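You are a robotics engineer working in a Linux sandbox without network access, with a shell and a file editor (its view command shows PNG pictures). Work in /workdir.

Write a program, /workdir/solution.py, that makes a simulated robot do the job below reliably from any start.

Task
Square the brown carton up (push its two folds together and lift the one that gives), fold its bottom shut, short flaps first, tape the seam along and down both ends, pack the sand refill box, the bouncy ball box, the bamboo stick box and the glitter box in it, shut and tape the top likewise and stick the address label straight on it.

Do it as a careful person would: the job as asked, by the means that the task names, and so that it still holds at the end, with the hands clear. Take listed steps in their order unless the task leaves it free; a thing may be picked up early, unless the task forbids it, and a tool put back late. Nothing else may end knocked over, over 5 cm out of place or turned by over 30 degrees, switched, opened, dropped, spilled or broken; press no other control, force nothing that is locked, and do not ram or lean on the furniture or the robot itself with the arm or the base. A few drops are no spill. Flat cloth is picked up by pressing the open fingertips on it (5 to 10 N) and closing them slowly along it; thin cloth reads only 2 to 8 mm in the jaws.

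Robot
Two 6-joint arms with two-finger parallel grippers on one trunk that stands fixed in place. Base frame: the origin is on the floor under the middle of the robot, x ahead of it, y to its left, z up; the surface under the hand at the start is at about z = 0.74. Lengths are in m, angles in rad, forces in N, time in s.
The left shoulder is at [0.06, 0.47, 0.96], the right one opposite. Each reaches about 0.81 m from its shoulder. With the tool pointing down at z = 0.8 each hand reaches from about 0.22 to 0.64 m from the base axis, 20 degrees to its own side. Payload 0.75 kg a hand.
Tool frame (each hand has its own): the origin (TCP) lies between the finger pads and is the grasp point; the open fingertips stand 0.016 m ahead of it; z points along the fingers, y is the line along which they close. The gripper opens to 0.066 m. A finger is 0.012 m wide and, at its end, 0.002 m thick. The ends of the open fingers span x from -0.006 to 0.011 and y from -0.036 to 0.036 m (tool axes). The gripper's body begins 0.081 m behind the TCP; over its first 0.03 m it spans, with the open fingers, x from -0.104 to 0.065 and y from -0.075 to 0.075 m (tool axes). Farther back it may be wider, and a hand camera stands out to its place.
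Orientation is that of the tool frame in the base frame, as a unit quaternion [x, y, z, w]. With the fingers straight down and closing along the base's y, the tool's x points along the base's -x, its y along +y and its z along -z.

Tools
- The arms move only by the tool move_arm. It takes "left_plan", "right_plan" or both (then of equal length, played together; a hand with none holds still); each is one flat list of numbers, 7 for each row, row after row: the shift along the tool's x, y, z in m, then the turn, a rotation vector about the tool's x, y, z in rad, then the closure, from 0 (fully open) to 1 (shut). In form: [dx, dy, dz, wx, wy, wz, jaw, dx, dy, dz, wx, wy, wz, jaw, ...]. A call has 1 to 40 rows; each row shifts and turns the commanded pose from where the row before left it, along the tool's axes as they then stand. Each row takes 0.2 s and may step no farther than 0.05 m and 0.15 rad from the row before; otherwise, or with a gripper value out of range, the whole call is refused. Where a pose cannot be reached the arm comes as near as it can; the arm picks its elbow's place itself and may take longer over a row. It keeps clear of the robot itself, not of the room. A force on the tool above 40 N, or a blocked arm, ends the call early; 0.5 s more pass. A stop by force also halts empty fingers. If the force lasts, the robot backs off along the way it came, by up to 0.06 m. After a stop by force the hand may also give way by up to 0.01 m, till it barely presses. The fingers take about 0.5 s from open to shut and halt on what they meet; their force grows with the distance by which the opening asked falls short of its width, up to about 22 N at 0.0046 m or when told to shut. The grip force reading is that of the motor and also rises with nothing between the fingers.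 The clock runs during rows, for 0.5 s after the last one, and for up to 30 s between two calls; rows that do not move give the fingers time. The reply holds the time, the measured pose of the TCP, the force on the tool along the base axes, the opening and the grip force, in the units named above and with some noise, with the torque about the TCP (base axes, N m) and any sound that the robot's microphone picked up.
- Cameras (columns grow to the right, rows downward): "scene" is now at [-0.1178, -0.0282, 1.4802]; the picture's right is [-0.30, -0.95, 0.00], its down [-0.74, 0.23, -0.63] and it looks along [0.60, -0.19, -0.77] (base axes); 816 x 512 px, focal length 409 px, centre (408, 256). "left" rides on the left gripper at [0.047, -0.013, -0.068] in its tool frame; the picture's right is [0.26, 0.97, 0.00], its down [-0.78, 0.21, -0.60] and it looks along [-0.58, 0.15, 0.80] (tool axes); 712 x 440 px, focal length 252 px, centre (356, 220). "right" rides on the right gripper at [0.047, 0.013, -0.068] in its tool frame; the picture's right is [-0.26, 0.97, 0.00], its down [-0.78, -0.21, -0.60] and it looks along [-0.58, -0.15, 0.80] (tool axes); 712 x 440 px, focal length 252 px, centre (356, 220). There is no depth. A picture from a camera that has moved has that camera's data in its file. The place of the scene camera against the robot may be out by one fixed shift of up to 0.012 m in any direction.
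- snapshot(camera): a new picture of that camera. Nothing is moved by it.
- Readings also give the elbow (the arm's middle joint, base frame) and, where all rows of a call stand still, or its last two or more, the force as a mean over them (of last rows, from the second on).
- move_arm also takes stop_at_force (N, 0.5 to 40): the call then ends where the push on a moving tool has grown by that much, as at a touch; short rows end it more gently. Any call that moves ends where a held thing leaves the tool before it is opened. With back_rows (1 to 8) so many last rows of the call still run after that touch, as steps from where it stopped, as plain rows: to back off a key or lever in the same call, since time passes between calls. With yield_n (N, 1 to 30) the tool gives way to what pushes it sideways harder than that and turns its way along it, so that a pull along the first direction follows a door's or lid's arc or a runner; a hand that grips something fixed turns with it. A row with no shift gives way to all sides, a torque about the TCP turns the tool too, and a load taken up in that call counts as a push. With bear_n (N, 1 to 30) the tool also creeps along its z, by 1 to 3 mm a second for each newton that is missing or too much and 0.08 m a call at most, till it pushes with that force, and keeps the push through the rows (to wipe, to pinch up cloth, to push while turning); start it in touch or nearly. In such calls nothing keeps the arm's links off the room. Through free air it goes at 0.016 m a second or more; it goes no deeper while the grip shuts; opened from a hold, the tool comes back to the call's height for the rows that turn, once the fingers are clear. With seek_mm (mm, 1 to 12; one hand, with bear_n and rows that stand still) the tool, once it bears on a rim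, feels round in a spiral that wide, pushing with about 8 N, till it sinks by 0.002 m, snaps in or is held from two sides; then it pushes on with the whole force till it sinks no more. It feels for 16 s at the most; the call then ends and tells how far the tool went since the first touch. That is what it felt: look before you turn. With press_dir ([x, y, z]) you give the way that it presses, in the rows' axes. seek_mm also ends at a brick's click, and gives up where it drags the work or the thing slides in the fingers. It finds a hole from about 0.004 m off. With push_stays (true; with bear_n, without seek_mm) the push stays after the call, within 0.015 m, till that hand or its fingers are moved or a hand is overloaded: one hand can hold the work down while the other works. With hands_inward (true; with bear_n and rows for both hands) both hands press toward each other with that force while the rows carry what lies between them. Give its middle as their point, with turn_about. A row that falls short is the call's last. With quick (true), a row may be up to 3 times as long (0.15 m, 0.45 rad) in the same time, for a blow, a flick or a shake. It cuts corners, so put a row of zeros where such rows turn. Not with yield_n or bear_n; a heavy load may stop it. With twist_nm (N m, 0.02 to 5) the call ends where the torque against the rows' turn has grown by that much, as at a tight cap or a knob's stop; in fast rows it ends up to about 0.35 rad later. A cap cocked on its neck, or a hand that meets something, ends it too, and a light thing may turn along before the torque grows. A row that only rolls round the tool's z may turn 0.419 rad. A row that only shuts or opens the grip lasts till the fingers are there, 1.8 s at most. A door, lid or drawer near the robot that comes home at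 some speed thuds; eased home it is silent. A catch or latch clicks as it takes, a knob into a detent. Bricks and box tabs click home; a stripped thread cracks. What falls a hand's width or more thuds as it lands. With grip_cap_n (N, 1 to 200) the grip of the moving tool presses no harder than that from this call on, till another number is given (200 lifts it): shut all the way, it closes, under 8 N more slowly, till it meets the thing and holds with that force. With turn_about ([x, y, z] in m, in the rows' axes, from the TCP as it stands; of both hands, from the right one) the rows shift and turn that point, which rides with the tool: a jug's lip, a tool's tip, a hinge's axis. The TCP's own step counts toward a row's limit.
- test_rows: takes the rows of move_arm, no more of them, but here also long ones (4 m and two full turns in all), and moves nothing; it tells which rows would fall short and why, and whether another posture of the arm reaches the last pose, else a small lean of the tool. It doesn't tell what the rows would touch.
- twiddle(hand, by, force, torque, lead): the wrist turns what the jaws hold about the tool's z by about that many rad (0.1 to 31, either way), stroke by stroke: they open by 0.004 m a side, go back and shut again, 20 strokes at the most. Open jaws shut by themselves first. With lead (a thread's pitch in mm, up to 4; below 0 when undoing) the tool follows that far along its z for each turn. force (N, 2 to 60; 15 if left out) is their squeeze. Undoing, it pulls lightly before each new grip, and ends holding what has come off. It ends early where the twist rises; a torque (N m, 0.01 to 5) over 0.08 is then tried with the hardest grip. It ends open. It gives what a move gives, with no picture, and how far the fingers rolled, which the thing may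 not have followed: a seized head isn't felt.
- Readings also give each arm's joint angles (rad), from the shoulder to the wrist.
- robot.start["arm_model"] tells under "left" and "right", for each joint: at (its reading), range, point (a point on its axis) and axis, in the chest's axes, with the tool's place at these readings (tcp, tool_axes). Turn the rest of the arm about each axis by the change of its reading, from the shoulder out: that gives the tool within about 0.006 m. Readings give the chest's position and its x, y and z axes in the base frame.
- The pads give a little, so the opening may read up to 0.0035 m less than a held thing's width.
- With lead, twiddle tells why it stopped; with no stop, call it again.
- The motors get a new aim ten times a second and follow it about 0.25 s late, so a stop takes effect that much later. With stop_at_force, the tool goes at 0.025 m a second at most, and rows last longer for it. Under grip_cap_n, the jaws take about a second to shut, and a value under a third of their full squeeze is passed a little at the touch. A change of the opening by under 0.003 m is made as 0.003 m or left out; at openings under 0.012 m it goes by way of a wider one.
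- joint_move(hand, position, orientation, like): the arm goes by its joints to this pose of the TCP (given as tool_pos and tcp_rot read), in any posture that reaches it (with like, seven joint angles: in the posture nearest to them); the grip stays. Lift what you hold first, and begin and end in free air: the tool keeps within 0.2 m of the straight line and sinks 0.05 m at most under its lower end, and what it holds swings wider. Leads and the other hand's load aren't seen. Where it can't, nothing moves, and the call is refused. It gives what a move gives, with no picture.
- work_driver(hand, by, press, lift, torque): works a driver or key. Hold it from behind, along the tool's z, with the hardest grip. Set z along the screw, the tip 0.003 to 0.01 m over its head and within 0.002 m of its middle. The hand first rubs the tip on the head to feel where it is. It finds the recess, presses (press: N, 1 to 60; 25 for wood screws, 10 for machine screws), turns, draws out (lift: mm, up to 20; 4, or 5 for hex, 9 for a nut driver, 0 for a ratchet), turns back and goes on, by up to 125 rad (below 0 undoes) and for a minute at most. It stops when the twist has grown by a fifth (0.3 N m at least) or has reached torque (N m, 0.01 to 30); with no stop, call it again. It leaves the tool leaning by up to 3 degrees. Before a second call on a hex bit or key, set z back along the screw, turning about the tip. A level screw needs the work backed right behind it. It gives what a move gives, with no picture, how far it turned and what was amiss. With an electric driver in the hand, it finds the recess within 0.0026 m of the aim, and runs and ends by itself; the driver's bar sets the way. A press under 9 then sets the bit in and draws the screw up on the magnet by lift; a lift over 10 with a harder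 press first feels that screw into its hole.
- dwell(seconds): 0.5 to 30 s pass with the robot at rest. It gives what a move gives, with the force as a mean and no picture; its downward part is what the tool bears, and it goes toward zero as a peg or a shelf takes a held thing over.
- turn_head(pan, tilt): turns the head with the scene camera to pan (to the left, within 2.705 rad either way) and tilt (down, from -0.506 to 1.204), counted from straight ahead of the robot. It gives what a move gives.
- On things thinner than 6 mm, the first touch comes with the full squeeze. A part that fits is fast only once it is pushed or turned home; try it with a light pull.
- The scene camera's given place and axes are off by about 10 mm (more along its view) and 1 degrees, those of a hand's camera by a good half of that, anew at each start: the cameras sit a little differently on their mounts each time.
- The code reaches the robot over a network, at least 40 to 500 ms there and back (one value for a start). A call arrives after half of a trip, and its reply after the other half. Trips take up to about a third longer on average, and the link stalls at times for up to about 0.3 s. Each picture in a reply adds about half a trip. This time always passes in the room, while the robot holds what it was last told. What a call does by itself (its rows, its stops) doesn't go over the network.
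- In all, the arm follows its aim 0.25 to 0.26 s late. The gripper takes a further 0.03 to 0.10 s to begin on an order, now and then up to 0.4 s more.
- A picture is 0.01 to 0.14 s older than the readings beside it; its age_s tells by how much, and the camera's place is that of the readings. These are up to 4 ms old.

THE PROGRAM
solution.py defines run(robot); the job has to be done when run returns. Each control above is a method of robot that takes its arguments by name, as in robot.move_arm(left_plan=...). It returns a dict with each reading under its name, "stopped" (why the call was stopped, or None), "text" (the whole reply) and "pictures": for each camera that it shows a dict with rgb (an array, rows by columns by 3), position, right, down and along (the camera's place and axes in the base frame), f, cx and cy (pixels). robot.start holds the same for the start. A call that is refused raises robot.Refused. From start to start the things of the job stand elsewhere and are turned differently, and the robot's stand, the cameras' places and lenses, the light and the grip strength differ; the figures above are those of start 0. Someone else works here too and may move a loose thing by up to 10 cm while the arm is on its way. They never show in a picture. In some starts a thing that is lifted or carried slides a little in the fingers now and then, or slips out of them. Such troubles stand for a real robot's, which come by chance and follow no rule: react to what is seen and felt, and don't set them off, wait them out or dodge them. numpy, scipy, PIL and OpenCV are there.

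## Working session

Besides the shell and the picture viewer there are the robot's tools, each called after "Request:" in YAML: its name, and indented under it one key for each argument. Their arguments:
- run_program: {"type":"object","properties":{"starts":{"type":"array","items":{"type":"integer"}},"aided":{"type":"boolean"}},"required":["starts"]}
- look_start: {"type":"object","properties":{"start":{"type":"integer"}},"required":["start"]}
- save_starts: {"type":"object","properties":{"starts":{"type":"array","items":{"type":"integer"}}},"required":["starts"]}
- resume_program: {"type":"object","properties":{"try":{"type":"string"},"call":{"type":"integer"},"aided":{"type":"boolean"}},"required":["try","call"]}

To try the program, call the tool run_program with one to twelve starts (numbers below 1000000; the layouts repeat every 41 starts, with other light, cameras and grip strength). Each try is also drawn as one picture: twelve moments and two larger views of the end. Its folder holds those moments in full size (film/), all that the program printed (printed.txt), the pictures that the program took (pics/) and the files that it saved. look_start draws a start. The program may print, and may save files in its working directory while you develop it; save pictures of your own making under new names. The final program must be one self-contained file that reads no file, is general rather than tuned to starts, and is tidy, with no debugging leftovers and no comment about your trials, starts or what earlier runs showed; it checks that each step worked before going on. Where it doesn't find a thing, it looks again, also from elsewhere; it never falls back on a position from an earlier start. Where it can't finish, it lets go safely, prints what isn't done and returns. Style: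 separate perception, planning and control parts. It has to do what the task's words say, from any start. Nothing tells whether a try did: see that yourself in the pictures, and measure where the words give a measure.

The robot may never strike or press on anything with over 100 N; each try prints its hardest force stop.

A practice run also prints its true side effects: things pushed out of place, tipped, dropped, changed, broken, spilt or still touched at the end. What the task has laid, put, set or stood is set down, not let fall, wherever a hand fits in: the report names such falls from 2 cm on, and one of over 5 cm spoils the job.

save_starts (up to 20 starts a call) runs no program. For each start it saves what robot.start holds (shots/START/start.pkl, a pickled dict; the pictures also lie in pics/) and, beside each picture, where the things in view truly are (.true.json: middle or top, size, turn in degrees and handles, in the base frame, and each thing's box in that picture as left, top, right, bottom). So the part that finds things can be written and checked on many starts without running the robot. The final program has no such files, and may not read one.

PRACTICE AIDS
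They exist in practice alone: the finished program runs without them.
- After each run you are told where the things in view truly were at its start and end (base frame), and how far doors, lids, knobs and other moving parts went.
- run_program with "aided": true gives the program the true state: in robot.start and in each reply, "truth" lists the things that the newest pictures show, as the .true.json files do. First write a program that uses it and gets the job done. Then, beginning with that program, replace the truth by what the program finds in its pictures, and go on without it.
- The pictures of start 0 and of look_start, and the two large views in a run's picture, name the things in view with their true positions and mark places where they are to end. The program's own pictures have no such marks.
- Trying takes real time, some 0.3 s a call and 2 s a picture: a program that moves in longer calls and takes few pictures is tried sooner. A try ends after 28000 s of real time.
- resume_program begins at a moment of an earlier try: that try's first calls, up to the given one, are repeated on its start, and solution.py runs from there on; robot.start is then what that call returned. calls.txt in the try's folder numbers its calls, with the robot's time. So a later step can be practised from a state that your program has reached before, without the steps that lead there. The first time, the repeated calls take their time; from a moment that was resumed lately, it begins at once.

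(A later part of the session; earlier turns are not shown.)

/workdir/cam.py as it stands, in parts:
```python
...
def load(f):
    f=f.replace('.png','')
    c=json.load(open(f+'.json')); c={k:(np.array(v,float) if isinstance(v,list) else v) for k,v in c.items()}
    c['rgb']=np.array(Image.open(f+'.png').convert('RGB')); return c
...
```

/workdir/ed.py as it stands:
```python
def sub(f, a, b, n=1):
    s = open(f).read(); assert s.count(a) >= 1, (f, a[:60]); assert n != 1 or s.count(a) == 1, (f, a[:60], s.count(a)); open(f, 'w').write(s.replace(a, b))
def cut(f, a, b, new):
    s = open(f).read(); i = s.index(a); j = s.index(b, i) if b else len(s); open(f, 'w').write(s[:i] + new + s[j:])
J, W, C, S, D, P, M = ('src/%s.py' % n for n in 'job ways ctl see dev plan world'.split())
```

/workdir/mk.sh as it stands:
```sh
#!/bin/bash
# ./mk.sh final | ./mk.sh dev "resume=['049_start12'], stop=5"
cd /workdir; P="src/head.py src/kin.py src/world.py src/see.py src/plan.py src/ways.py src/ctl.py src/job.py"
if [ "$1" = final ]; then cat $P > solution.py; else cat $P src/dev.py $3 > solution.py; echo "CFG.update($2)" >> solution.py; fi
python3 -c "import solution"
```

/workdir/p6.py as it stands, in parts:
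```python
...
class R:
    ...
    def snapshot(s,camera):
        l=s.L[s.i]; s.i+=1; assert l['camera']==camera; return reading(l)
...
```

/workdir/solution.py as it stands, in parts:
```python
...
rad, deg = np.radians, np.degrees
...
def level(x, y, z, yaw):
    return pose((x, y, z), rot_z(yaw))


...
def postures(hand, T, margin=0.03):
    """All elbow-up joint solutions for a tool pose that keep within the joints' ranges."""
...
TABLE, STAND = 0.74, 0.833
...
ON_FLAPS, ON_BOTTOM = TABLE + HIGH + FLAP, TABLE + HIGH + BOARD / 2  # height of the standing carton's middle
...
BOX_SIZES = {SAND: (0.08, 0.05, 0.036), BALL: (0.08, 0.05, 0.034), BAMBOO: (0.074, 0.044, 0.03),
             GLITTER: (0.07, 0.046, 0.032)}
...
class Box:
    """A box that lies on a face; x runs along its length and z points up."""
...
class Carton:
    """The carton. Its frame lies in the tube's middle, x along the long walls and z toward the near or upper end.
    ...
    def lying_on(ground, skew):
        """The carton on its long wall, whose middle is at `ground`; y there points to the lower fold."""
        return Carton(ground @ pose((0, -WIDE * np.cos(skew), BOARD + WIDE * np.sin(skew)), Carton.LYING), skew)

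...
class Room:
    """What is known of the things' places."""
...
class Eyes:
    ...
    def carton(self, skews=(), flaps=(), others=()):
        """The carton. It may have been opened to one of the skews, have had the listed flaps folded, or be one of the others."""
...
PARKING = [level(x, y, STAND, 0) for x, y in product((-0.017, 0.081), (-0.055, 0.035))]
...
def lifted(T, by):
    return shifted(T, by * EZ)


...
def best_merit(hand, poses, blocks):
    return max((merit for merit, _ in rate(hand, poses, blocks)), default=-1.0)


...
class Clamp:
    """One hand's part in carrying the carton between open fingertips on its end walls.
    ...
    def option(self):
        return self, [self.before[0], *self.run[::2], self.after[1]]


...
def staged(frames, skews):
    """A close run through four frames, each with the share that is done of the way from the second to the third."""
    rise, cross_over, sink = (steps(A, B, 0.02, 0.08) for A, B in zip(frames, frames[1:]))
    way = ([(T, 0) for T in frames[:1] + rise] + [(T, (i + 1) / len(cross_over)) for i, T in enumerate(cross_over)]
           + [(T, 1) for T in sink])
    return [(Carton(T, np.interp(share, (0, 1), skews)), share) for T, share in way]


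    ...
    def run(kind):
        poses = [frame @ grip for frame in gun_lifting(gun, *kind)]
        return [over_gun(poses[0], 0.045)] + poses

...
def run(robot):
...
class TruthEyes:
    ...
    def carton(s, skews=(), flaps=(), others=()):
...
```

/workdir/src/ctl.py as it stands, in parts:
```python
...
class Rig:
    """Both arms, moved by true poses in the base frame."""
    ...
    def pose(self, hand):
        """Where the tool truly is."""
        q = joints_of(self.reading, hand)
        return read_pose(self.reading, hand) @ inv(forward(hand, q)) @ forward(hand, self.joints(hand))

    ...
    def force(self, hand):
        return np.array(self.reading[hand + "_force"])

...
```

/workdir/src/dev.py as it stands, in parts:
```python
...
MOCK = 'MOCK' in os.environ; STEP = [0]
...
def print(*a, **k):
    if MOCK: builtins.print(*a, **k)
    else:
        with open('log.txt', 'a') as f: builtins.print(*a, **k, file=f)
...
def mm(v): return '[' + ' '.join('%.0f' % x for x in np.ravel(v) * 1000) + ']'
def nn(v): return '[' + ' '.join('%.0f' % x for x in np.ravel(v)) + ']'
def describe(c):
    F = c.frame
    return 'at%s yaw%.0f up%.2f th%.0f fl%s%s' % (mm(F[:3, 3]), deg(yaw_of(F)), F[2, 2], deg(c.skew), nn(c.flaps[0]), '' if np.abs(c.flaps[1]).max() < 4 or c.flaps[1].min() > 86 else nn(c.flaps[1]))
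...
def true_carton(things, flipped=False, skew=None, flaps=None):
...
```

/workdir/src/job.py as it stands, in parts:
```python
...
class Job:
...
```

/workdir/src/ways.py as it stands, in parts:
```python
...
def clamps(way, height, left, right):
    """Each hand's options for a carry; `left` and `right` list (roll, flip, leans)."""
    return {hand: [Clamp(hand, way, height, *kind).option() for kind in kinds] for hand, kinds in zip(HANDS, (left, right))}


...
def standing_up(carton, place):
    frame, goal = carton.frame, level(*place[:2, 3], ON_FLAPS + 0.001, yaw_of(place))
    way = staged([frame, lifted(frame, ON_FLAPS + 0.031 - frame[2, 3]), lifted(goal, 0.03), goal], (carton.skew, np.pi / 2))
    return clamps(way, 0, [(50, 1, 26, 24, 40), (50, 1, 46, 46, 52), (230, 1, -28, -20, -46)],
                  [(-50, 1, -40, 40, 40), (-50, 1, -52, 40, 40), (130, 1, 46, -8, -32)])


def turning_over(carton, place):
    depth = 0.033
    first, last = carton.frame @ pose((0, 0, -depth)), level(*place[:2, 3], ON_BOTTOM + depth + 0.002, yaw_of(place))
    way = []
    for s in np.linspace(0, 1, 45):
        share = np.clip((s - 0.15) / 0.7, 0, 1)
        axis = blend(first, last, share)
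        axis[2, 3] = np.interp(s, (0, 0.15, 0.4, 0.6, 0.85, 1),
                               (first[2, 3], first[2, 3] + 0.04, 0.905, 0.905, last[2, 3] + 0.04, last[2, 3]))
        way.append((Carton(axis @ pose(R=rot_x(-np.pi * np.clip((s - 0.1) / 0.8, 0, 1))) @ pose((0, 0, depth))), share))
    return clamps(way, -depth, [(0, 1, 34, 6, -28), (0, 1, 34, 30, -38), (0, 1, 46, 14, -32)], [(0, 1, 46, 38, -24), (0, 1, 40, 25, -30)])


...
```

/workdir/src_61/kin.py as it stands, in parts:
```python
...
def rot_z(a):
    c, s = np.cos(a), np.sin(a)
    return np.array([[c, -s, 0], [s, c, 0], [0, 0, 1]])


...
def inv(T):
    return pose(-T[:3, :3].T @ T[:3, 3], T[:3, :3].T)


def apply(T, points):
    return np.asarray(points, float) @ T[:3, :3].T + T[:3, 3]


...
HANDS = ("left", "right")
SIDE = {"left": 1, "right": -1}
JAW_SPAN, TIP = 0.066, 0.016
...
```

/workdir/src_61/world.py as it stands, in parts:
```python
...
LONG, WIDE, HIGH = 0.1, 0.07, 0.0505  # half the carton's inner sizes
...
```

```bash
cd /workdir && ls runs | tail -12; cat runs/062*/log.txt | cut -c1-190; grep -h -A3 "## 3" runs/061*/log.txt | grep carton | cut -c1-130
```

```text
060_start0
061_start0
061_start1
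061_start10
061_start2
061_start3
061_start4
061_start6
061_start7
061_start8
061_start9
062_start2
## 3 stand the carton up: t230 call 146 pics 0 real 0
t235 slr 0.3s sup0.89 carton at[386 -79 814] yaw90 up0.00 th92 fl[-0 0 -0 0] err [8 4 -0]0.2 th0 [0 -0 0 0] 
  keys [(230, 1, -28, -20, -46), (-50, 1, -40, 40, 40)]
   0 at[391 -78 813] yaw89 up-0.00 th94 fl[-0  l[12 24 20][12 -19 -33]F[21 -12 11] r[-2 -22 18][-1 21 -34]F[-18 -8 12]
   4 at[391 -77 885] yaw89 up0.00 th93 fl[-0   l[13 24 20][13 -18 -33]F[2 9 -8] r[-2 -22 18][-1 22 -34]F[-8 8 0]
   8 at[390 -82 887] yaw96 up0.27 th93 fl[-0   l[11 22 19][12 -21 -34]F[8 -6 -1] r[-2 -24 19][-1 20 -33]F[-12 -2 -2]
   12 at[389 -88 889] yaw105 up0.53 th90 fl[-0  l[9 21 19][10 -23 -33]F[8 -5 0] r[-6 -26 19][-6 18 -33]F[-14 4 -14]
   16 at[385 -96 890] yaw115 up0.72 th88 fl[-0  l[7 19 21][8 -22 -33]F[5 4 -10] r[-11 -27 21][-10 18 -30]F[-9 7 -6]
   20 at[379 -103 890] yaw122 up0.87 th89 fl[-  l[7 18 23][8 -22 -33]F[18 2 -5] r[-12 -30 20][-11 17 -28]F[-9 4 -1]
   24 at[374 -111 887] yaw130 up0.97 th86 fl[-  l[8 16 25][10 -25 -29]F[15 4 -6] r[-12 -32 23][-12 16 -26]F[-5 6 4]
   end at[348 -127 861] yaw146 up1.00 th68 fl[-  l[8 -35 21][14 -79 -31]F[12 2 7] r[-11 -32 26][-15 12 -26]F[-1 8 6]
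t253 slr 0.6s sup0.39 carton at[348 -127 861] yaw146 up1.00 th68 fl[-0 0 -0 0] err [22 15 -1]-7.2 th13 [1 1 3 9] BAD
t262 slr 0.3s sup0.91 carton at[348 -127 862] yaw146 up1.00 th68 fl[-0 0 -0 0] err [8 4 -1]0.6 th0 [2 2 3 0] 
  keys [(0, 1, 55), (0, 1, 45)]
   0 at[330 -130 862] yaw155 up1.00 th60 fl[-  l[5 -72 -4][4 -4 -3]F[16 -4 -0] r[-12 -39 -4][-13 29 -4]F[-7 -16 -5]
   4 at[326 -138 861] yaw156 up1.00 th64 fl[-  l[5 -106 -1][3 -38 -0]F[-14 5 -4] r[-12 -36 0][-13 32 1]F[6 13 0]
   8 at[323 -149 862] yaw161 up1.00 th65 fl[-  l[1 -151 -1][-1 -83 -0]F[-5 4 -3] r[-14 -27 1][-16 41 1]F[5 12 0]
   12 at[349 -121 862] yaw166 up1.00 th51 fl[-  l[25 -149 -0][2 -85 -0]F[16 -4 1] r[-13 26 0][-36 90 1]F[3 15 1]
   16 at[355 -117 862] yaw166 up1.00 th48 fl[-  l[32 -147 -0][3 -85 -0]F[15 -2 0] r[-11 36 -0][-40 97 0]F[3 14 0]
   20 at[355 -117 862] yaw166 up1.00 th47 fl[-  l[32 -147 -0][3 -85 -0]F[13 -2 1] r[-12 36 -0][-41 97 0]F[3 13 2]
   24 at[355 -117 862] yaw166 up1.00 th47 fl[-  l[33 -147 0][3 -85 -0]F[12 -1 2] r[-11 36 -0][-41 97 0]F[1 11 2]
   28 at[356 -117 862] yaw166 up1.00 th47 fl[-  l[33 -146 0][3 -85 -0]F[11 -1 1] r[-11 36 -0][-41 97 0]F[1 10 2]
   32 at[356 -117 862] yaw166 up1.00 th47 fl[-  l[33 -146 -0][3 -85 -0]F[10 -2 2] r[-11 36 -0][-41 97 0]F[1 9 1]
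   36 at[356 -117 862] yaw166 up1.00 th47 fl[-  l[33 -146 -0][4 -85 -0]F[9 -2 2] r[-12 36 -0][-41 97 1]F[-1 7 2]
   40 at[353 -121 862] yaw170 up1.00 th54 fl[-  l[12 -151 -3][-0 -84 -3]F[-15 6 -4] r[-13 29 -1][-26 96 -1]F[-2 -3 2]
   44 at[351 -131 861] yaw175 up1.00 th67 fl[-  l[-23 -149 -1][-5 -83 -0]F[-13 10 -4] r[-16 17 -1][2 82 -0]F[-12 -12 -4]
   end at[349 -132 861] yaw179 up1.00 th68 fl[-  l[-34 -144 -1][-5 -83 -1]F[-2 0 4] r[-26 16 -3][3 77 -3]F[-2 -2 4]
t287 slr 0.4s sup0.89 carton at[349 -132 861] yaw179 up1.00 th68 fl[-0 0 -0 0] err [8 4 -1]0.5 th1 [-2 2 3 1] 
!! TROUBLE t287 stand the carton up the right hand cannot work at [ 0.48 -0.22  0.87] ['carry:2081', 'rc:2654', 'reach_carton:1844', 'reach:1838', 'begin:1729']
## 3 stand the carton up: t252 call 155 pics 46 real 443
t263 slr 0.3s sup0.86 carton at[397 -83 814] yaw98 up-0.00 th92 fl[-0 0 0 0] err [-2 2 -0]-0.6 th-0 [0 -0 0 0] 
t276 slr 0.4s sup0.92 carton at[380 -110 862] yaw135 up1.00 th85 fl[-0 0 0 0] err [-2 1 -1]0.5 th1 [1 2 1 -1] 
## 3 stand the carton up: t261 call 153 pics 45 real 475
t268 slr 0.3s sup0.89 carton at[382 -76 814] yaw83 up0.00 th89 fl[0 0 0 0] err [3 -1 -0]-0.1 th0 [0 -0 0 0] 
t282 slr 0.7s sup0.52 carton at[349 -129 861] yaw153 up1.00 th69 fl[0 0 0 0] err [11 -5 -1]3.1 th8 [-3 4 1 2] BAD
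t291 slr 0.3s sup0.91 carton at[349 -129 862] yaw153 up1.00 th69 fl[0 0 0 0] err [1 -0 -1]0.3 th-1 [2 1 1 0] 
## 3 stand the carton up: t256 call 146 pics 41 real 421
t263 slr 0.3s sup0.82 carton at[397 -77 814] yaw91 up0.00 th92 fl[-0 0 0 0] err [-2 2 -0]-0.0 th0 [0 -0 0 0] 
t278 slr 0.7s sup0.51 carton at[351 -133 861] yaw151 up1.00 th70 fl[-0 0 0 0] err [25 -10 -1]4.8 th23 [-3 2 1 2] BAD
t287 slr 0.3s sup0.88 carton at[351 -133 862] yaw151 up1.00 th70 fl[-0 0 0 0] err [-3 3 -1]0.2 th-2 [3 -0 0 0] 
## 3 stand the carton up: t229 call 146 pics 41 real 405
t235 slr 0.3s sup0.90 carton at[386 -79 814] yaw90 up0.00 th92 fl[-0 0 -0 0] err [8 4 -0]0.2 th0 [0 -0 0 0] 
t249 slr 0.7s sup0.55 carton at[340 -135 861] yaw153 up1.00 th67 fl[-0 0 -0 0] err [46 -13 -1]4.1 th39 [-3 2 2 1] BAD
t257 slr 0.3s sup0.93 carton at[340 -135 861] yaw153 up1.00 th67 fl[-0 0 -0 0] err [7 3 -1]0.6 th-0 [1 2 3 -0] 
## 3 stand the carton up: t252 call 147 pics 41 real 446
t259 slr 0.3s sup0.87 carton at[395 -72 814] yaw92 up-0.00 th92 fl[-0 0 0 0] err [3 0 -0]-0.5 th0 [0 -0 0 0] 
t274 slr 0.4s sup0.60 carton at[349 -129 861] yaw151 up1.00 th70 fl[-0 0 0 0] err [3 -1 -1]0.5 th0 [-1 2 3 1] 
t283 slr 0.3s sup0.90 carton at[349 -129 861] yaw151 up1.00 th70 fl[-0 2 0 0] err [2 1 -1]0.3 th-1 [1 -2 2 1] 
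## 3 stand the carton up: t268 call 145 pics 41 real 452
t274 slr 0.3s sup0.91 carton at[394 -75 814] yaw91 up0.00 th92 fl[-0 0 -0 0] err [-3 1 -0]-0.4 th-0 [0 -0 0 0] 
t290 slr 0.7s sup0.87 carton at[356 -129 861] yaw154 up1.00 th68 fl[-0 0 -0 0] err [-4 -0 -1]0.2 th-0 [1 2 1 0] 
t300 slr 0.3s sup0.87 carton at[356 -129 862] yaw154 up1.00 th68 fl[-0 0 -0 0] err [-5 0 -1]0.0 th-1 [1 1 -0 0] 
## 3 stand the carton up: t272 call 148 pics 43 real 450
t279 slr 0.3s sup0.85 carton at[401 -81 814] yaw90 up0.00 th92 fl[-0 0 0 0] err [-4 2 -0]-0.2 th-0 [0 -0 0 0] 
t294 slr 0.4s sup0.91 carton at[382 -122 861] yaw147 up1.00 th71 fl[-0 0 0 0] err [-5 1 -1]0.1 th-0 [1 1 1 -0] 
t304 slr 0.3s sup0.92 carton at[382 -123 861] yaw147 up1.00 th71 fl[-0 0 0 0] err [-5 2 -1]-0.3 th1 [3 0 0 0] 
## 3 stand the carton up: t241 call 159 pics 47 real 426
t247 slr 0.3s sup0.85 carton at[349 -82 814] yaw90 up0.00 th92 fl[-0 0 0 0] err [4 2 -0]0.5 th-0 [0 -0 0 0] 
t259 slr 0.6s sup-1.00 carton at[333 -150 855] yaw135 up0.41 th88 fl[-0 0 0 0] err None BAD
!! TROUBLE t259 stand the carton up the carton does not stand []
## 3 stand the carton up: t248 call 163 pics 48 real 440
t254 slr 0.3s sup0.92 carton at[400 -79 814] yaw91 up-0.00 th92 fl[-0 0 0 0] err [-2 -1 -0]-0.8 th-1 [0 -0 0 0] 
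t268 slr 0.7s sup0.58 carton at[359 -123 861] yaw150 up1.00 th67 fl[-0 0 0 0] err [0 -3 -1]0.5 th2 [1 1 2 1] 
t276 slr 0.3s sup0.90 carton at[359 -123 862] yaw150 up1.00 th67 fl[-0 0 0 0] err [-3 -1 -1]-1.0 th-0 [1 0 0 -0] 
```

```bash
cd /workdir && for d in runs/0[3-6]*; do f=$d/log.txt; [ -f $f ] || continue; r=$(awk '/^## [0-9]/{s=($0 ~ /stand the carton up/)} s' $f | grep -o "at\[[^]]*\] yaw[-0-9]* up[-0-9.]* th[0-9]*" | uniq | head -3 | tr '\n' ' '); [ -n "$r" ] && echo "$(basename $d) $r"; done | grep -v 061 | cut -c1-170; cat src/kin.py | sed -n 1,167p | grep -n "^def \|^[A-Z_]* =" | cut -c1-120
```

```text
050_start12 at[466 -71 814] yaw91 up0.00 th92 at[401 -104 861] yaw133 up1.00 th72 
050_start21 at[469 -38 814] yaw84 up0.00 th92 at[389 -99 813] yaw136 up-0.00 th80 
050_start24 at[468 -71 814] yaw92 up0.00 th92 at[404 -102 861] yaw130 up1.00 th78 
051_start12 at[465 -114 814] yaw95 up0.00 th91 at[465 -114 814] yaw95 up-0.00 th91 at[465 -114 814] yaw95 up0.00 th91 
060_start0 at[397 -82 814] yaw98 up-0.00 th92 at[389 -109 861] yaw135 up1.00 th87 
062_start2 at[386 -79 814] yaw90 up0.00 th92 at[391 -78 813] yaw89 up-0.00 th94 at[391 -77 885] yaw89 up0.00 th93 
7:def vec(*v):
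11:def unit(v):
16:def turn(w):
21:def turn_of(R):
30:def rot_x(a):
35:def rot_y(a):
40:def rot_z(a):
45:def wrap(a, period=2 * np.pi):
49:def pose(p=(0, 0, 0), R=None):
57:def inv(T):
61:def apply(T, points):
65:def shifted(T, d):
69:def level(x, y, z, yaw):
73:def yaw_of(T):
77:def cross(a, b):
81:def axes(z, y):
88:def blend(A, B, s):
93:def gap(A, B):
99:def steps(A, B, shift=0.03, angle=0.12):
106:def through(poses, shift=0.03, angle=0.12):
113:HANDS = ("left", "right")
114:SIDE = {"left": 1, "right": -1}
116:SHOULDER = {"left": vec(0.06, 0.47, 0.96), "right": vec(0.06, -0.47, 0.96)}
117:JOINT_SIGN = {"left": vec(-1, 1, 1, -1, 1, -1), "right": np.ones(6)}
118:JOINT_LOW = vec(-3.05, -1.81, 0.04, -3.05, -1.83, -3.05)
119:JOINT_HIGH = vec(3.05, 1.22, 3.10, 3.05, 2.19, 3.05)
121:FLANGE = np.array([[0.0, 0, 1], [0, 1, 0], [-1, 0, 0]])
124:def joints_of(reading, hand):
128:def chain(hand, q):
141:def forward(hand, q):
145:def postures(hand, T, margin=0.03):
165:def inverse(hand, T, near, margin=0.03):
```

```bash
cd /workdir && cat > /tmp/x63.py <<'EOF'
def tips_on(rig, c):
    out = ''
    for h in HANDS:
        W_ = c.frame @ pose((SIDE[h] * LONG, 0, 0), rot_z(c.skew - np.pi / 2))
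        out += ' %s%s%sF%s' % (h[0], *[mm(apply(inv(W_) @ rig.pose(h), (0, s * 0.034, TIP))) for s in (1, -1)], nn(W_[:3, :3].T @ rig.force(h)))
    return out
_go = Rig.go
def go(rig, left=None, right=None, **k):
    if MOCK or not isinstance(left, list) or len(left) < 9 or not k.get('persist'): return _go(rig, left, right, **k)
    cuts = [0, 20] + list(range(22, len(left) + 1))
    for i, j in zip(cuts, cuts[1:]):
        _go(rig, left[i:j], right[i:j], **k)
        c = true_carton(rig.robot.snapshot(camera='scene')['truth'], False, np.pi / 2); print('  ', j, describe(c)[:70], tips_on(rig, c))
        if j > 22: rig.robot.snapshot(camera='left')
    raise SystemExit
Rig.go = go
Job.attempt = lambda s, step: step()
EOF
./mk.sh dev "resume=['061_start2'],stop=4,rescue=True,watch=400" /tmp/x63.py
```

```text
(no output)
```

Request:
resume_program:
  try: "061_start2"
  call: 146
  aided: true

```text
start 2: the program ran to its end; ended at 253 s after 30 calls; force stops 0; side effects: order carton right is still touched; order carton left is still touched; order sand is still touched; order sticks is still touched; order balls is still touched; order glitter is still touched; picture: runs/063_start2/film.png
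truly, at the start (base frame, m): brown carton middle [0.412, -0.105, 0.742], turned -88.0 degrees; sand refill box middle [0.318, 0.062, 0.758], turned -174.0 degrees; brown carton inside top [0.367, -0.106, 0.813], turned -88.0 degrees; bouncy ball box middle [0.434, 0.172, 0.757], turned -14.0 degrees; bamboo stick box middle [0.302, 0.164, 0.755], turned -118.0 degrees; glitter box middle [0.577, -0.014, 0.756], turned 128.0 degrees; address label middle [0.59, 0.136, 0.815], turned -58.0 degrees; brown carton left bottom flap middle [0.328, -0.078, 0.748], turned to 0.0 degrees (shut 90.0, open 0.0); brown carton front bottom flap middle [0.325, -0.108, 0.742], turned to 0.0 degrees (shut 90.0, open 0.0); brown carton back bottom flap middle [0.331, -0.248, 0.751], turned to 0.0 degrees (shut 90.0, open 0.0); brown carton left wall middle [0.41, -0.074, 0.748], turned to 2.0 degrees (shut 90.0, open 0.0); brown carton back wall middle [0.418, -0.244, 0.751], turned to 178.0 degrees (shut 90.0, open 0.0); brown carton left top flap middle [0.493, -0.071, 0.748], turned to 0.0 degrees (shut 90.0, open 0.0); label feeder middle [0.612, 0.149, 0.777], turned -58.0 degrees; brown carton front top flap middle [0.498, -0.101, 0.742], turned to 0.0 degrees (shut 90.0, open 0.0); brown carton back top flap middle [0.504, -0.241, 0.751], turned to 0.0 degrees (shut 90.0, open 0.0)
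truly, at the end (base frame, m): brown carton middle [0.293, -0.166, 0.861], turned -34.0 degrees; sand refill box middle [-0.022, -0.054, 0.851], turned 90.0 degrees; brown carton inside top [0.333, -0.106, 0.906], turned -34.0 degrees; bouncy ball box middle [-0.023, 0.034, 0.85], turned 90.0 degrees; bamboo stick box middle [0.077, -0.057, 0.848], turned 90.0 degrees; glitter box middle [0.079, 0.037, 0.849], turned -91.0 degrees; address label middle [0.59, 0.136, 0.815], turned -58.0 degrees; brown carton right wall middle [0.438, -0.183, 0.861], turned to 66.4 degrees (shut 90.0, open 0.0); brown carton left wall middle [0.269, -0.069, 0.861], turned to 66.4 degrees (shut 90.0, open 0.0); brown carton right bottom flap middle [0.437, -0.183, 0.944], turned to -0.0 degrees (shut 90.0, open 0.0); brown carton left bottom flap middle [0.269, -0.069, 0.944], turned to -0.0 degrees (shut 90.0, open 0.0); brown carton right top flap middle [0.437, -0.183, 0.779], turned to -0.0 degrees (shut 90.0, open 0.0); brown carton left top flap middle [0.269, -0.069, 0.779], turned to 0.4 degrees (shut 90.0, open 0.0); brown carton back wall middle [0.413, -0.087, 0.861], turned to 113.6 degrees (shut 90.0, open 0.0); brown carton back bottom flap middle [0.413, -0.087, 0.948], turned to 0.0 degrees (shut 90.0, open 0.0); brown carton back top flap middle [0.413, -0.087, 0.775], turned to -0.1 degrees (shut 90.0, open 0.0)
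truly, parts that move: brown carton left bottom flap turns from 90 (shut) to 0 (open) degrees: 0 at the start, 0 to 0 on the way, -0 at the end; brown carton front bottom flap turns from 90 (shut) to 0 (open) degrees: 0 at the start, 0 to 0.2 on the way, 0.2 at the end; brown carton back bottom flap turns from 90 (shut) to 0 (open) degrees: 0 at the start, 0 to 0 on the way, 0 at the end; brown carton left wall turns from 90 (shut) to 0 (open) degrees: 2 at the start, 2 to 93.6 on the way, 66.4 at the end; brown carton back wall turns from 90 (shut) to 0 (open) degrees: 178 at the start, 86.5 to 178 on the way, 113.6 at the end; brown carton left top flap turns from 90 (shut) to 0 (open) degrees: 0 at the start, 0 to 0.4 on the way, 0.4 at the end; brown carton front top flap turns from 90 (shut) to 0 (open) degrees: 0 at the start, 0 to 0.1 on the way, 0.1 at the end; brown carton back top flap turns from 90 (shut) to 0 (open) degrees: 0 at the start, -0.1 to 0 on the way, -0.1 at the end
```

```bash
cd /workdir; cut -c1-170 runs/063_start2/log.txt; ls runs/063_start2/pics | tr '\n' ' '
```

```text
## 3 stand the carton up: t230 call 146 pics 0 real 0
t235 slr 0.3s sup0.89 carton at[387 -79 814] yaw90 up-0.00 th92 fl[-0 0 -0 0] err [8 4 -0]0.1 th0 [0 -0 0 0] 
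   20 at[381 -103 889] yaw123 up0.87 th87 fl[-0 0 -0 0]  l[7 16 22][8 -24 -33]F[18 2 -5] r[-11 -29 23][-11 18 -26]F[-10 4 1]
   22 at[377 -106 887] yaw127 up0.93 th87 fl[-0 0 -0 0]  l[8 15 24][8 -26 -31]F[17 3 -6] r[-12 -29 24][-11 18 -25]F[-6 4 5]
   23 at[374 -109 885] yaw129 up0.96 th86 fl[-0 0 -0 0]  l[8 15 24][8 -27 -30]F[15 4 -7] r[-12 -30 25][-12 17 -24]F[-7 6 4]
   24 at[373 -111 885] yaw131 up0.98 th86 fl[-0 0 -0 0]  l[8 15 25][8 -27 -29]F[17 3 -6] r[-12 -30 26][-12 17 -24]F[-6 7 3]
   25 at[371 -113 887] yaw132 up0.99 th86 fl[-0 0 -0 0]  l[8 15 25][8 -27 -29]F[24 1 3] r[-12 -30 26][-12 17 -23]F[-6 7 4]
   26 at[355 -126 885] yaw145 up1.00 th74 fl[-0 0 -0 0]  l[9 -26 28][11 -67 -26]F[21 1 2] r[-14 -30 27][-15 17 -22]F[-2 7 3]
   27 at[355 -125 871] yaw145 up1.00 th69 fl[-0 0 -0 0]  l[8 -26 29][13 -66 -26]F[4 2 4] r[-11 -30 27][-15 18 -21]F[-6 -0 4]
   28 at[353 -126 861] yaw146 up1.00 th66 fl[-0 0 -0 0]  l[8 -28 27][14 -72 -25]F[5 3 7] r[-10 -30 28][-15 14 -24]F[-6 3 5]
175_right.json 175_right.png 177_scene.json 177_scene.png 178_left.json 178_left.png 179_right.json 179_right.png 185_scene.json 185_scene.png 187_scene.json 187_scene.png 189_scene.json 189_scene.png 190_left.json 190_left.png 192_scene.json 192_scene.png 193_left.json 193_left.png 195_scene.json 195_scene.png 196_left.json 196_left.png 198_scene.json 198_scene.png 199_left.json 199_left.png 201_scene.json 201_scene.png 202_left.json 202_left.png 204_scene.json 204_scene.png 205_left.json 205_left.png 
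```

```bash
cd /workdir && python3 -c "
from PIL import Image
p='runs/063_start2/pics/'
ims=[Image.open(p+n+'.png') for n in ('195_scene','198_scene','196_left','199_left')]
o=Image.new('RGB',(1200,800))
for i,im in enumerate(ims):
    if i<2: im=im.crop((270,130,570,350)).resize((600,440),Image.LANCZOS)
    else: im=im.resize((600,360))
    o.paste(im,(600*(i%2),440*(i//2)))
o.save('/tmp/a.png')"
```

```text
(no output)
```

View /tmp/a.png

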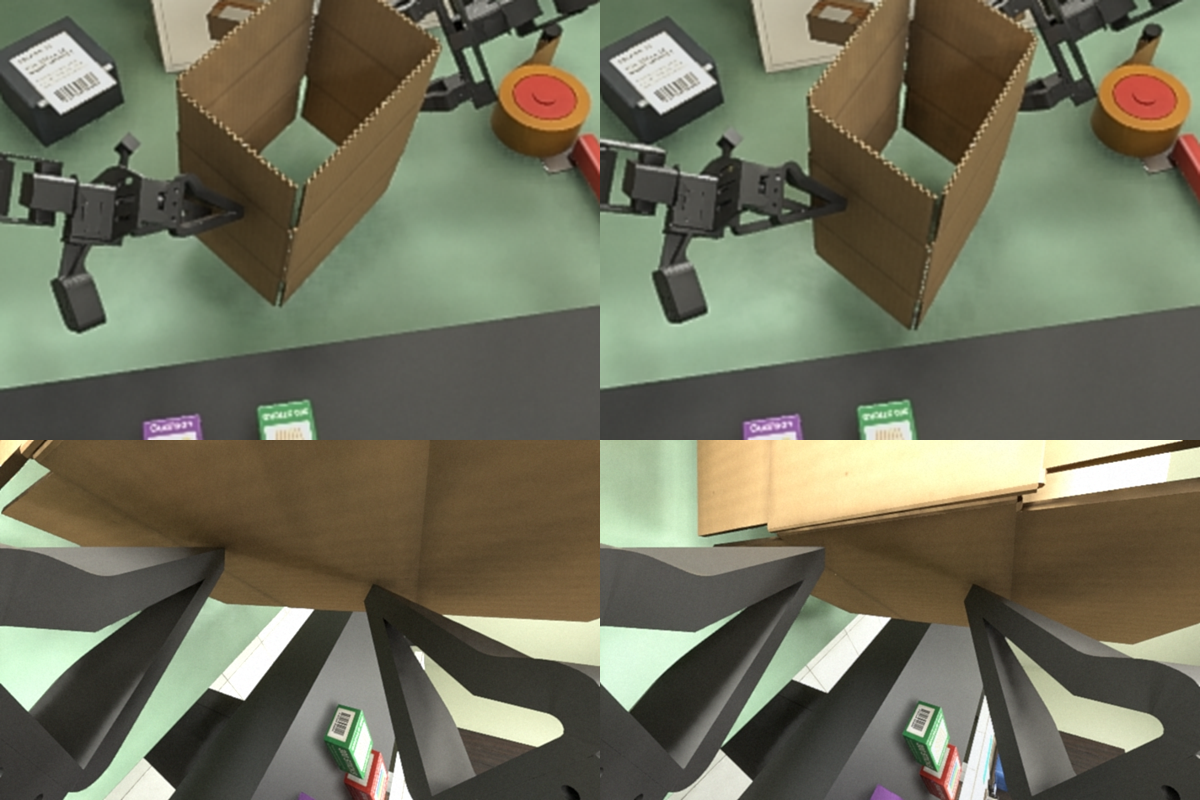

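```bash
cd /workdir && ./mk.sh final && cat > s1.py <<'EOF'
from solution import *
from builtins import print
import sys
room = Room(); room.leaflet_front = 0.66
room.boxes = {n: Box(lifted(p, 0.018), BOX_SIZES[n]) for n, p in zip(BOX_SIZES, PARKING)}
blocks = room.blocks('table')
c = Carton.lying_on(level(0.39, -0.08, TABLE, 0), np.pi / 2)
for yaw in (95, 108, 120, 128):
    place = level(0.38, -0.10, ON_FLAPS, rad(yaw))
    frame, goal = c.frame, lifted(place, 0.001)
    way = staged([frame, lifted(frame, ON_FLAPS + 0.031 - frame[2, 3]), lifted(goal, 0.03), goal], (c.skew, np.pi / 2))
    for hand in HANDS:
        res = []
        for roll, flip in product(range(-60, 121, 30), (1, -1)):
            for a, b in product((-36, -24, 0, 24, 36), repeat=2):
                cl = Clamp(hand, way, 0, roll, flip, a, b)
                if not (postures(hand, cl.run[0]) and postures(hand, cl.run[-1])): continue
                m = best_merit(hand, cl.option()[1], blocks)
                if m > 0.15: res.append((max(abs(a), abs(b)), -round(m, 2), roll, flip, a, b))
        res.sort()
        print(yaw, hand, [r[1:] for r in res[:7]])
EOF
timeout 500 python3 s1.py
```

```text
95 left [(-1.0, -60, -1, 0, 0), (-1.0, 60, 1, 0, 0), (-1.0, 120, 1, 0, 0), (np.float64(-0.46), 90, 1, 0, 0), (np.float64(-0.16), -30, -1, 0, 0), (np.float64(-0.16), -30, 1, 0, 0), (np.float64(-0.16), 30, -1, 0, 0)]
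95 right [(-1.0, -60, 1, 0, 0), (-1.0, 60, -1, 0, 0), (-1.0, 120, -1, 0, 0), (np.float64(-0.46), 90, -1, 0, 0), (np.float64(-0.16), -30, -1, 0, 0), (np.float64(-0.16), -30, 1, 0, 0), (np.float64(-0.16), 30, -1, 0, 0)]
108 left [(-1.0, -60, -1, 0, 0), (-1.0, 60, 1, 0, 0), (-1.0, 120, 1, 0, 0), (np.float64(-0.46), 90, 1, 0, 0), (np.float64(-0.16), -30, -1, 0, 0), (np.float64(-0.16), -30, 1, 0, 0), (np.float64(-0.16), 30, -1, 0, 0)]
108 right [(-1.0, -60, 1, 0, 0), (-1.0, 120, -1, 0, 0), (np.float64(-0.65), 60, -1, 0, 0), (np.float64(-0.46), 90, -1, 0, 0), (np.float64(-0.16), -30, -1, 0, 0), (np.float64(-0.16), -30, 1, 0, 0), (np.float64(-0.16), 30, -1, 0, 0)]
120 left [(-1.0, -60, -1, -24, -24), (-1.0, -60, -1, 0, -24), (-1.0, -60, 1, -24, -24), (-1.0, 30, 1, 24, 24), (-1.0, 60, 1, 0, 24), (-1.0, 60, 1, 24, 24), (-1.0, 90, 1, 24, 24)]
120 right [(-1.0, -60, 1, 0, 0), (-1.0, 120, -1, 0, 0), (np.float64(-0.46), 90, -1, 0, 0), (np.float64(-0.16), -30, 1, 0, 0), (np.float64(-0.16), 30, 1, 0, 0), (-1.0, -60, -1, -24, 24), (-1.0, -60, 1, -24, 0)]
128 left [(-1.0, 30, 1, 24, 24), (-1.0, 60, 1, 0, 24), (-1.0, 60, 1, 24, 24), (np.float64(-0.95), 90, 1, 24, 24), (np.float64(-0.46), 90, 1, 0, 24), (np.float64(-0.42), -30, 1, -24, 24), (np.float64(-0.16), -30, 1, 0, 24)]
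128 right [(np.float64(-0.39), -60, 1, 0, 0), (np.float64(-0.39), 90, -1, 0, 0), (np.float64(-0.39), 120, -1, 0, 0), (np.float64(-0.16), -30, 1, 0, 0), (np.float64(-0.16), 30, 1, 0, 0), (-1.0, -60, -1, -24, 24), (-1.0, -60, 1, -24, 24)]
```

```bash
cd /workdir && cat > s2.py <<'EOF'
from solution import *
from builtins import print
import pickle, sys
rooms = []
for n in (0, 1, 2, 3, 4, 6, 8, 9, 10):
    D = pickle.load(open(f'runs/061_start{n}/states.pkl', 'rb')); r = Room(); r.__dict__.update(pickle.loads(D[3]['state'])['room']); rooms.append(r)
hand = sys.argv[1]
ways = []
for r in rooms:
    place = level(0.38, -0.11, ON_FLAPS, rad(126)); frame, goal = r.carton.frame, lifted(place, 0.001)
    ways.append(staged([frame, lifted(frame, ON_FLAPS + 0.031 - frame[2, 3]), lifted(goal, 0.03), goal], (r.carton.skew, np.pi / 2)))
res = []
for roll, flip in product(range(-75, 91, 15), (1, -1)):
    for a, b in product((-30, -16, 0, 16, 30), repeat=2):
        ms = []
        for r, way in zip(rooms, ways):
            cl = Clamp(hand, way, 0, roll, flip, a, b)
            ms.append(best_merit(hand, cl.option()[1], r.blocks('carton', 'table')) if postures(hand, cl.run[0]) and postures(hand, cl.run[-1]) else -1)
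            if len(ms) == 2 and max(ms) < 0.3: break
        else: res.append((max(abs(a), abs(b)), -np.mean(np.clip(ms, -0.5, 0.7)), roll, flip, a, b, np.round(ms, 1)))
for lim in (0, 16, 30):
    for r in sorted([r for r in res if r[0] == lim], key=lambda r: r[1])[:7]: print(hand, r[2:6], r[6])
EOF
(timeout 550 python3 s2.py left > /tmp/l.txt &  timeout 550 python3 s2.py right > /tmp/r.txt; wait); cat /tmp/l.txt /tmp/r.txt
```

```text
Traceback (most recent call last):
  File "/workdir/s2.py", line 6, in <module>
    D = pickle.load(open(f'runs/061_start{n}/states.pkl', 'rb')); r = Room(); r.__dict__.update(pickle.loads(D[3]['state'])['room']); rooms.append(r)
                                                                                                ~~~~~~~~~~~~^^^^^^^^^^^^^^^
AttributeError: Can't get attribute 'Refused' on <module '__main__' from '/workdir/s2.py'>
Traceback (most recent call last):
  File "/workdir/s2.py", line 6, in <module>
    D = pickle.load(open(f'runs/061_start{n}/states.pkl', 'rb')); r = Room(); r.__dict__.update(pickle.loads(D[3]['state'])['room']); rooms.append(r)
                                                                                                ~~~~~~~~~~~~^^^^^^^^^^^^^^^
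AttributeError: Can't get attribute 'Refused' on <module '__main__' from '/workdir/s2.py'>
```

```bash
cd /workdir && sed -i 's/^rooms = \[\]/class Refused(Exception): pass\nrooms = []/' s2.py; (timeout 550 python3 s2.py left > /tmp/l.txt &  timeout 550 python3 s2.py right > /tmp/r.txt; wait); cat /tmp/l.txt /tmp/r.txt
```

```text
left (30, 1, 16, 16) [1. 1. 1. 1. 1. 1. 1. 1. 1.]
left (45, 1, 16, 16) [1. 1. 1. 1. 1. 1. 1. 1. 1.]
left (60, 1, 16, 16) [1. 1. 1. 1. 1. 1. 1. 1. 1.]
left (75, 1, 16, 16) [0.7 0.7 0.7 0.7 0.7 0.7 0.7 0.7 0.7]
left (60, 1, 0, 16) [0.7 0.6 0.6 0.7 0.7 0.6 0.8 0.7 0.7]
left (45, 1, 0, 16) [0.5 0.4 0.4 0.6 0.6 0.4 0.7 0.5 0.5]
left (-75, -1, -30, -30) [1. 1. 1. 1. 1. 1. 1. 1. 1.]
left (-75, -1, -16, -30) [1. 1. 1. 1. 1. 1. 1. 1. 1.]
left (-60, -1, -30, -30) [1. 1. 1. 1. 1. 1. 1. 1. 1.]
left (-60, -1, -16, -30) [1. 1. 1. 1. 1. 1. 1. 1. 1.]
left (30, 1, 16, 30) [1. 1. 1. 1. 1. 1. 1. 1. 1.]
left (30, 1, 30, 16) [1. 1. 1. 1. 1. 1. 1. 1. 1.]
left (30, 1, 30, 30) [1. 1. 1. 1. 1. 1. 1. 1. 1.]
right (-45, 1, -16, 16) [1.  0.3 1.  0.8 1.  1.  1.  1.  1. ]
right (-60, 1, -16, 16) [1.  0.2 1.  0.6 1.  1.  1.  1.  1. ]
right (-45, -1, -16, 16) [ 0.8 -1.2  0.8  0.8  0.8  0.8  0.8  0.8  0.8]
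right (-60, -1, -16, 16) [ 1.  -1.6  1.   0.6  0.9  1.   0.8  0.9  0.9]
right (-30, 1, -16, 16) [ 0.5 -0.   0.6  0.4  1.   1.   1.   1.   1. ]
right (-30, -1, -16, 16) [ 0.5 -0.7  0.6  0.7  0.7  0.7  0.7  0.7  0.7]
right (-30, 1, -16, 0) [ 0.5 -0.   0.6  0.6  0.6  0.6  0.6  0.6  0.6]
right (-60, 1, -30, 30) [1. 1. 1. 1. 1. 1. 1. 1. 1.]
right (-45, 1, -30, 30) [1. 1. 1. 1. 1. 1. 1. 1. 1.]
right (-30, 1, -30, 30) [1.  0.8 1.  1.  1.  1.  1.  1.  1. ]
right (-45, 1, -30, 16) [1.  0.6 1.  0.8 1.  1.  1.  1.  1. ]
right (-45, 1, -16, 30) [1.  0.3 1.  1.  1.  1.  1.  1.  1. ]
right (-60, 1, -30, 16) [1.  0.3 1.  0.6 1.  1.  1.  1.  1. ]
right (15, 1, 30, 30) [1.  0.2 0.8 1.  1.  1.  1.  1.  1. ]
```

```bash
cd /workdir && python3 - <<'EOF'
from ed import *
cut(W, "    return clamps(way, 0, [(50, 1, 26, 24, 40)", "def turning_over", '''    return clamps(way, 0, [(45, 1, 16), (45, 1, 26)], [(-45, 1, -16, 16), (-45, 1, -28, 16), (-45, 1, -30, 30)])


''')
EOF
./mk.sh dev "resume=['061_start2','061_start1','061_start3','061_start8'],stop=6,rescue=True,watch=600,verbose={5:2}"; grep -h "## 3" runs/061_start{1,3,8}/log.txt; timeout 100 python3 mock.py 12 | tail -2
```

```text
## 3 stand the carton up: t261 call 153 pics 45 real 475
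## 3 stand the carton up: t252 call 147 pics 41 real 446
## 3 stand the carton up: t241 call 159 pics 47 real 426
12 t 689 12:low merit {'left': 0.34, 'right': 0.76} | 15:low merit {'left': 0.39, 'right': 1.0}
```

Request:
resume_program:
  try: "061_start2"
  call: 146
  aided: true

```text
start 2: the program ran to its end; ended at 421 s after 173 calls; force stops 5, the hardest at 44 N; side effects: order sand is still touched; order sticks is still touched; order balls is still touched; order glitter is still touched; picture: runs/064_start2/film.png
truly, at the start (base frame, m): brown carton middle [0.412, -0.105, 0.742], turned -88.0 degrees; sand refill box middle [0.318, 0.062, 0.758], turned -174.0 degrees; brown carton inside top [0.367, -0.106, 0.813], turned -88.0 degrees; bouncy ball box middle [0.434, 0.172, 0.757], turned -14.0 degrees; bamboo stick box middle [0.302, 0.164, 0.755], turned -118.0 degrees; glitter box middle [0.577, -0.014, 0.756], turned 128.0 degrees; address label middle [0.59, 0.136, 0.815], turned -58.0 degrees; brown carton left bottom flap middle [0.328, -0.078, 0.748], turned to 0.0 degrees (shut 90.0, open 0.0); brown carton front bottom flap middle [0.325, -0.108, 0.742], turned to 0.0 degrees (shut 90.0, open 0.0); brown carton back bottom flap middle [0.331, -0.248, 0.751], turned to 0.0 degrees (shut 90.0, open 0.0); brown carton left wall middle [0.41, -0.074, 0.748], turned to 2.0 degrees (shut 90.0, open 0.0); brown carton back wall middle [0.418, -0.244, 0.751], turned to 178.0 degrees (shut 90.0, open 0.0); brown carton left top flap middle [0.493, -0.071, 0.748], turned to 0.0 degrees (shut 90.0, open 0.0); label feeder middle [0.612, 0.149, 0.777], turned -58.0 degrees; brown carton front top flap middle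 [0.498, -0.101, 0.742], turned to 0.0 degrees (shut 90.0, open 0.0); brown carton back top flap middle [0.504, -0.241, 0.751], turned to 0.0 degrees (shut 90.0, open 0.0)
truly, at the end (base frame, m): brown carton middle [0.28, -0.169, 0.861], turned -73.0 degrees; sand refill box middle [-0.022, -0.054, 0.851], turned 90.0 degrees; brown carton inside top [0.348, -0.149, 0.906], turned -73.0 degrees; bouncy ball box middle [-0.024, 0.034, 0.85], turned 90.0 degrees; bamboo stick box middle [0.076, -0.057, 0.848], turned 90.0 degrees; glitter box middle [0.079, 0.037, 0.849], turned -91.0 degrees; address label middle [0.59, 0.136, 0.815], turned -58.0 degrees; brown carton right bottom flap middle [0.37, -0.216, 0.918], turned to 73.8 degrees (shut 90.0, open 0.0); brown carton right wall middle [0.379, -0.249, 0.861], turned to 87.2 degrees (shut 90.0, open 0.0); brown carton front bottom flap middle [0.28, -0.169, 0.947], turned to 0.2 degrees (shut 90.0, open 0.0); brown carton back bottom flap middle [0.419, -0.134, 0.948], turned to -0.1 degrees (shut 90.0, open 0.0); brown carton right top flap middle [0.379, -0.249, 0.779], turned to 0.4 degrees (shut 90.0, open 0.0); red tape gun middle [0.444, -0.443, 0.769], turned 6.0 degrees; brown carton back wall middle [0.419, -0.134, 0.861], turned to 92.8 degrees (shut 90.0, open 0.0); brown carton left bottom flap middle [0.328, -0.087, 0.919], turned to 72.4 degrees (shut 90.0, open 0.0); brown carton front top flap middle [0.285, -0.168, 0.775], turned to 8.0 degrees (shut 90.0, open 0.0)
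truly, parts that move: brown carton left bottom flap turns from 90 (shut) to 0 (open) degrees: 0 at the start, 0 to 124.3 on the way, 72.4 at the end; brown carton front bottom flap turns from 90 (shut) to 0 (open) degrees: 0 at the start, -5.4 to 10.3 on the way, 0.2 at the end; brown carton back bottom flap turns from 90 (shut) to 0 (open) degrees: 0 at the start, -1.3 to 11.9 on the way, -0.1 at the end; brown carton left wall turns from 90 (shut) to 0 (open) degrees: 2 at the start, 2 to 93.6 on the way, 87.2 at the end; brown carton back wall turns from 90 (shut) to 0 (open) degrees: 178 at the start, 86.5 to 178 on the way, 92.8 at the end; brown carton left top flap turns from 90 (shut) to 0 (open) degrees: 0 at the start, -0.2 to 0.3 on the way, -0.2 at the end; brown carton front top flap turns from 90 (shut) to 0 (open) degrees: 0 at the start, 0 to 19.2 on the way, 8 at the end; brown carton back top flap turns from 90 (shut) to 0 (open) degrees: 0 at the start, -0.6 to 8.7 on the way, 5.2 at the end
```

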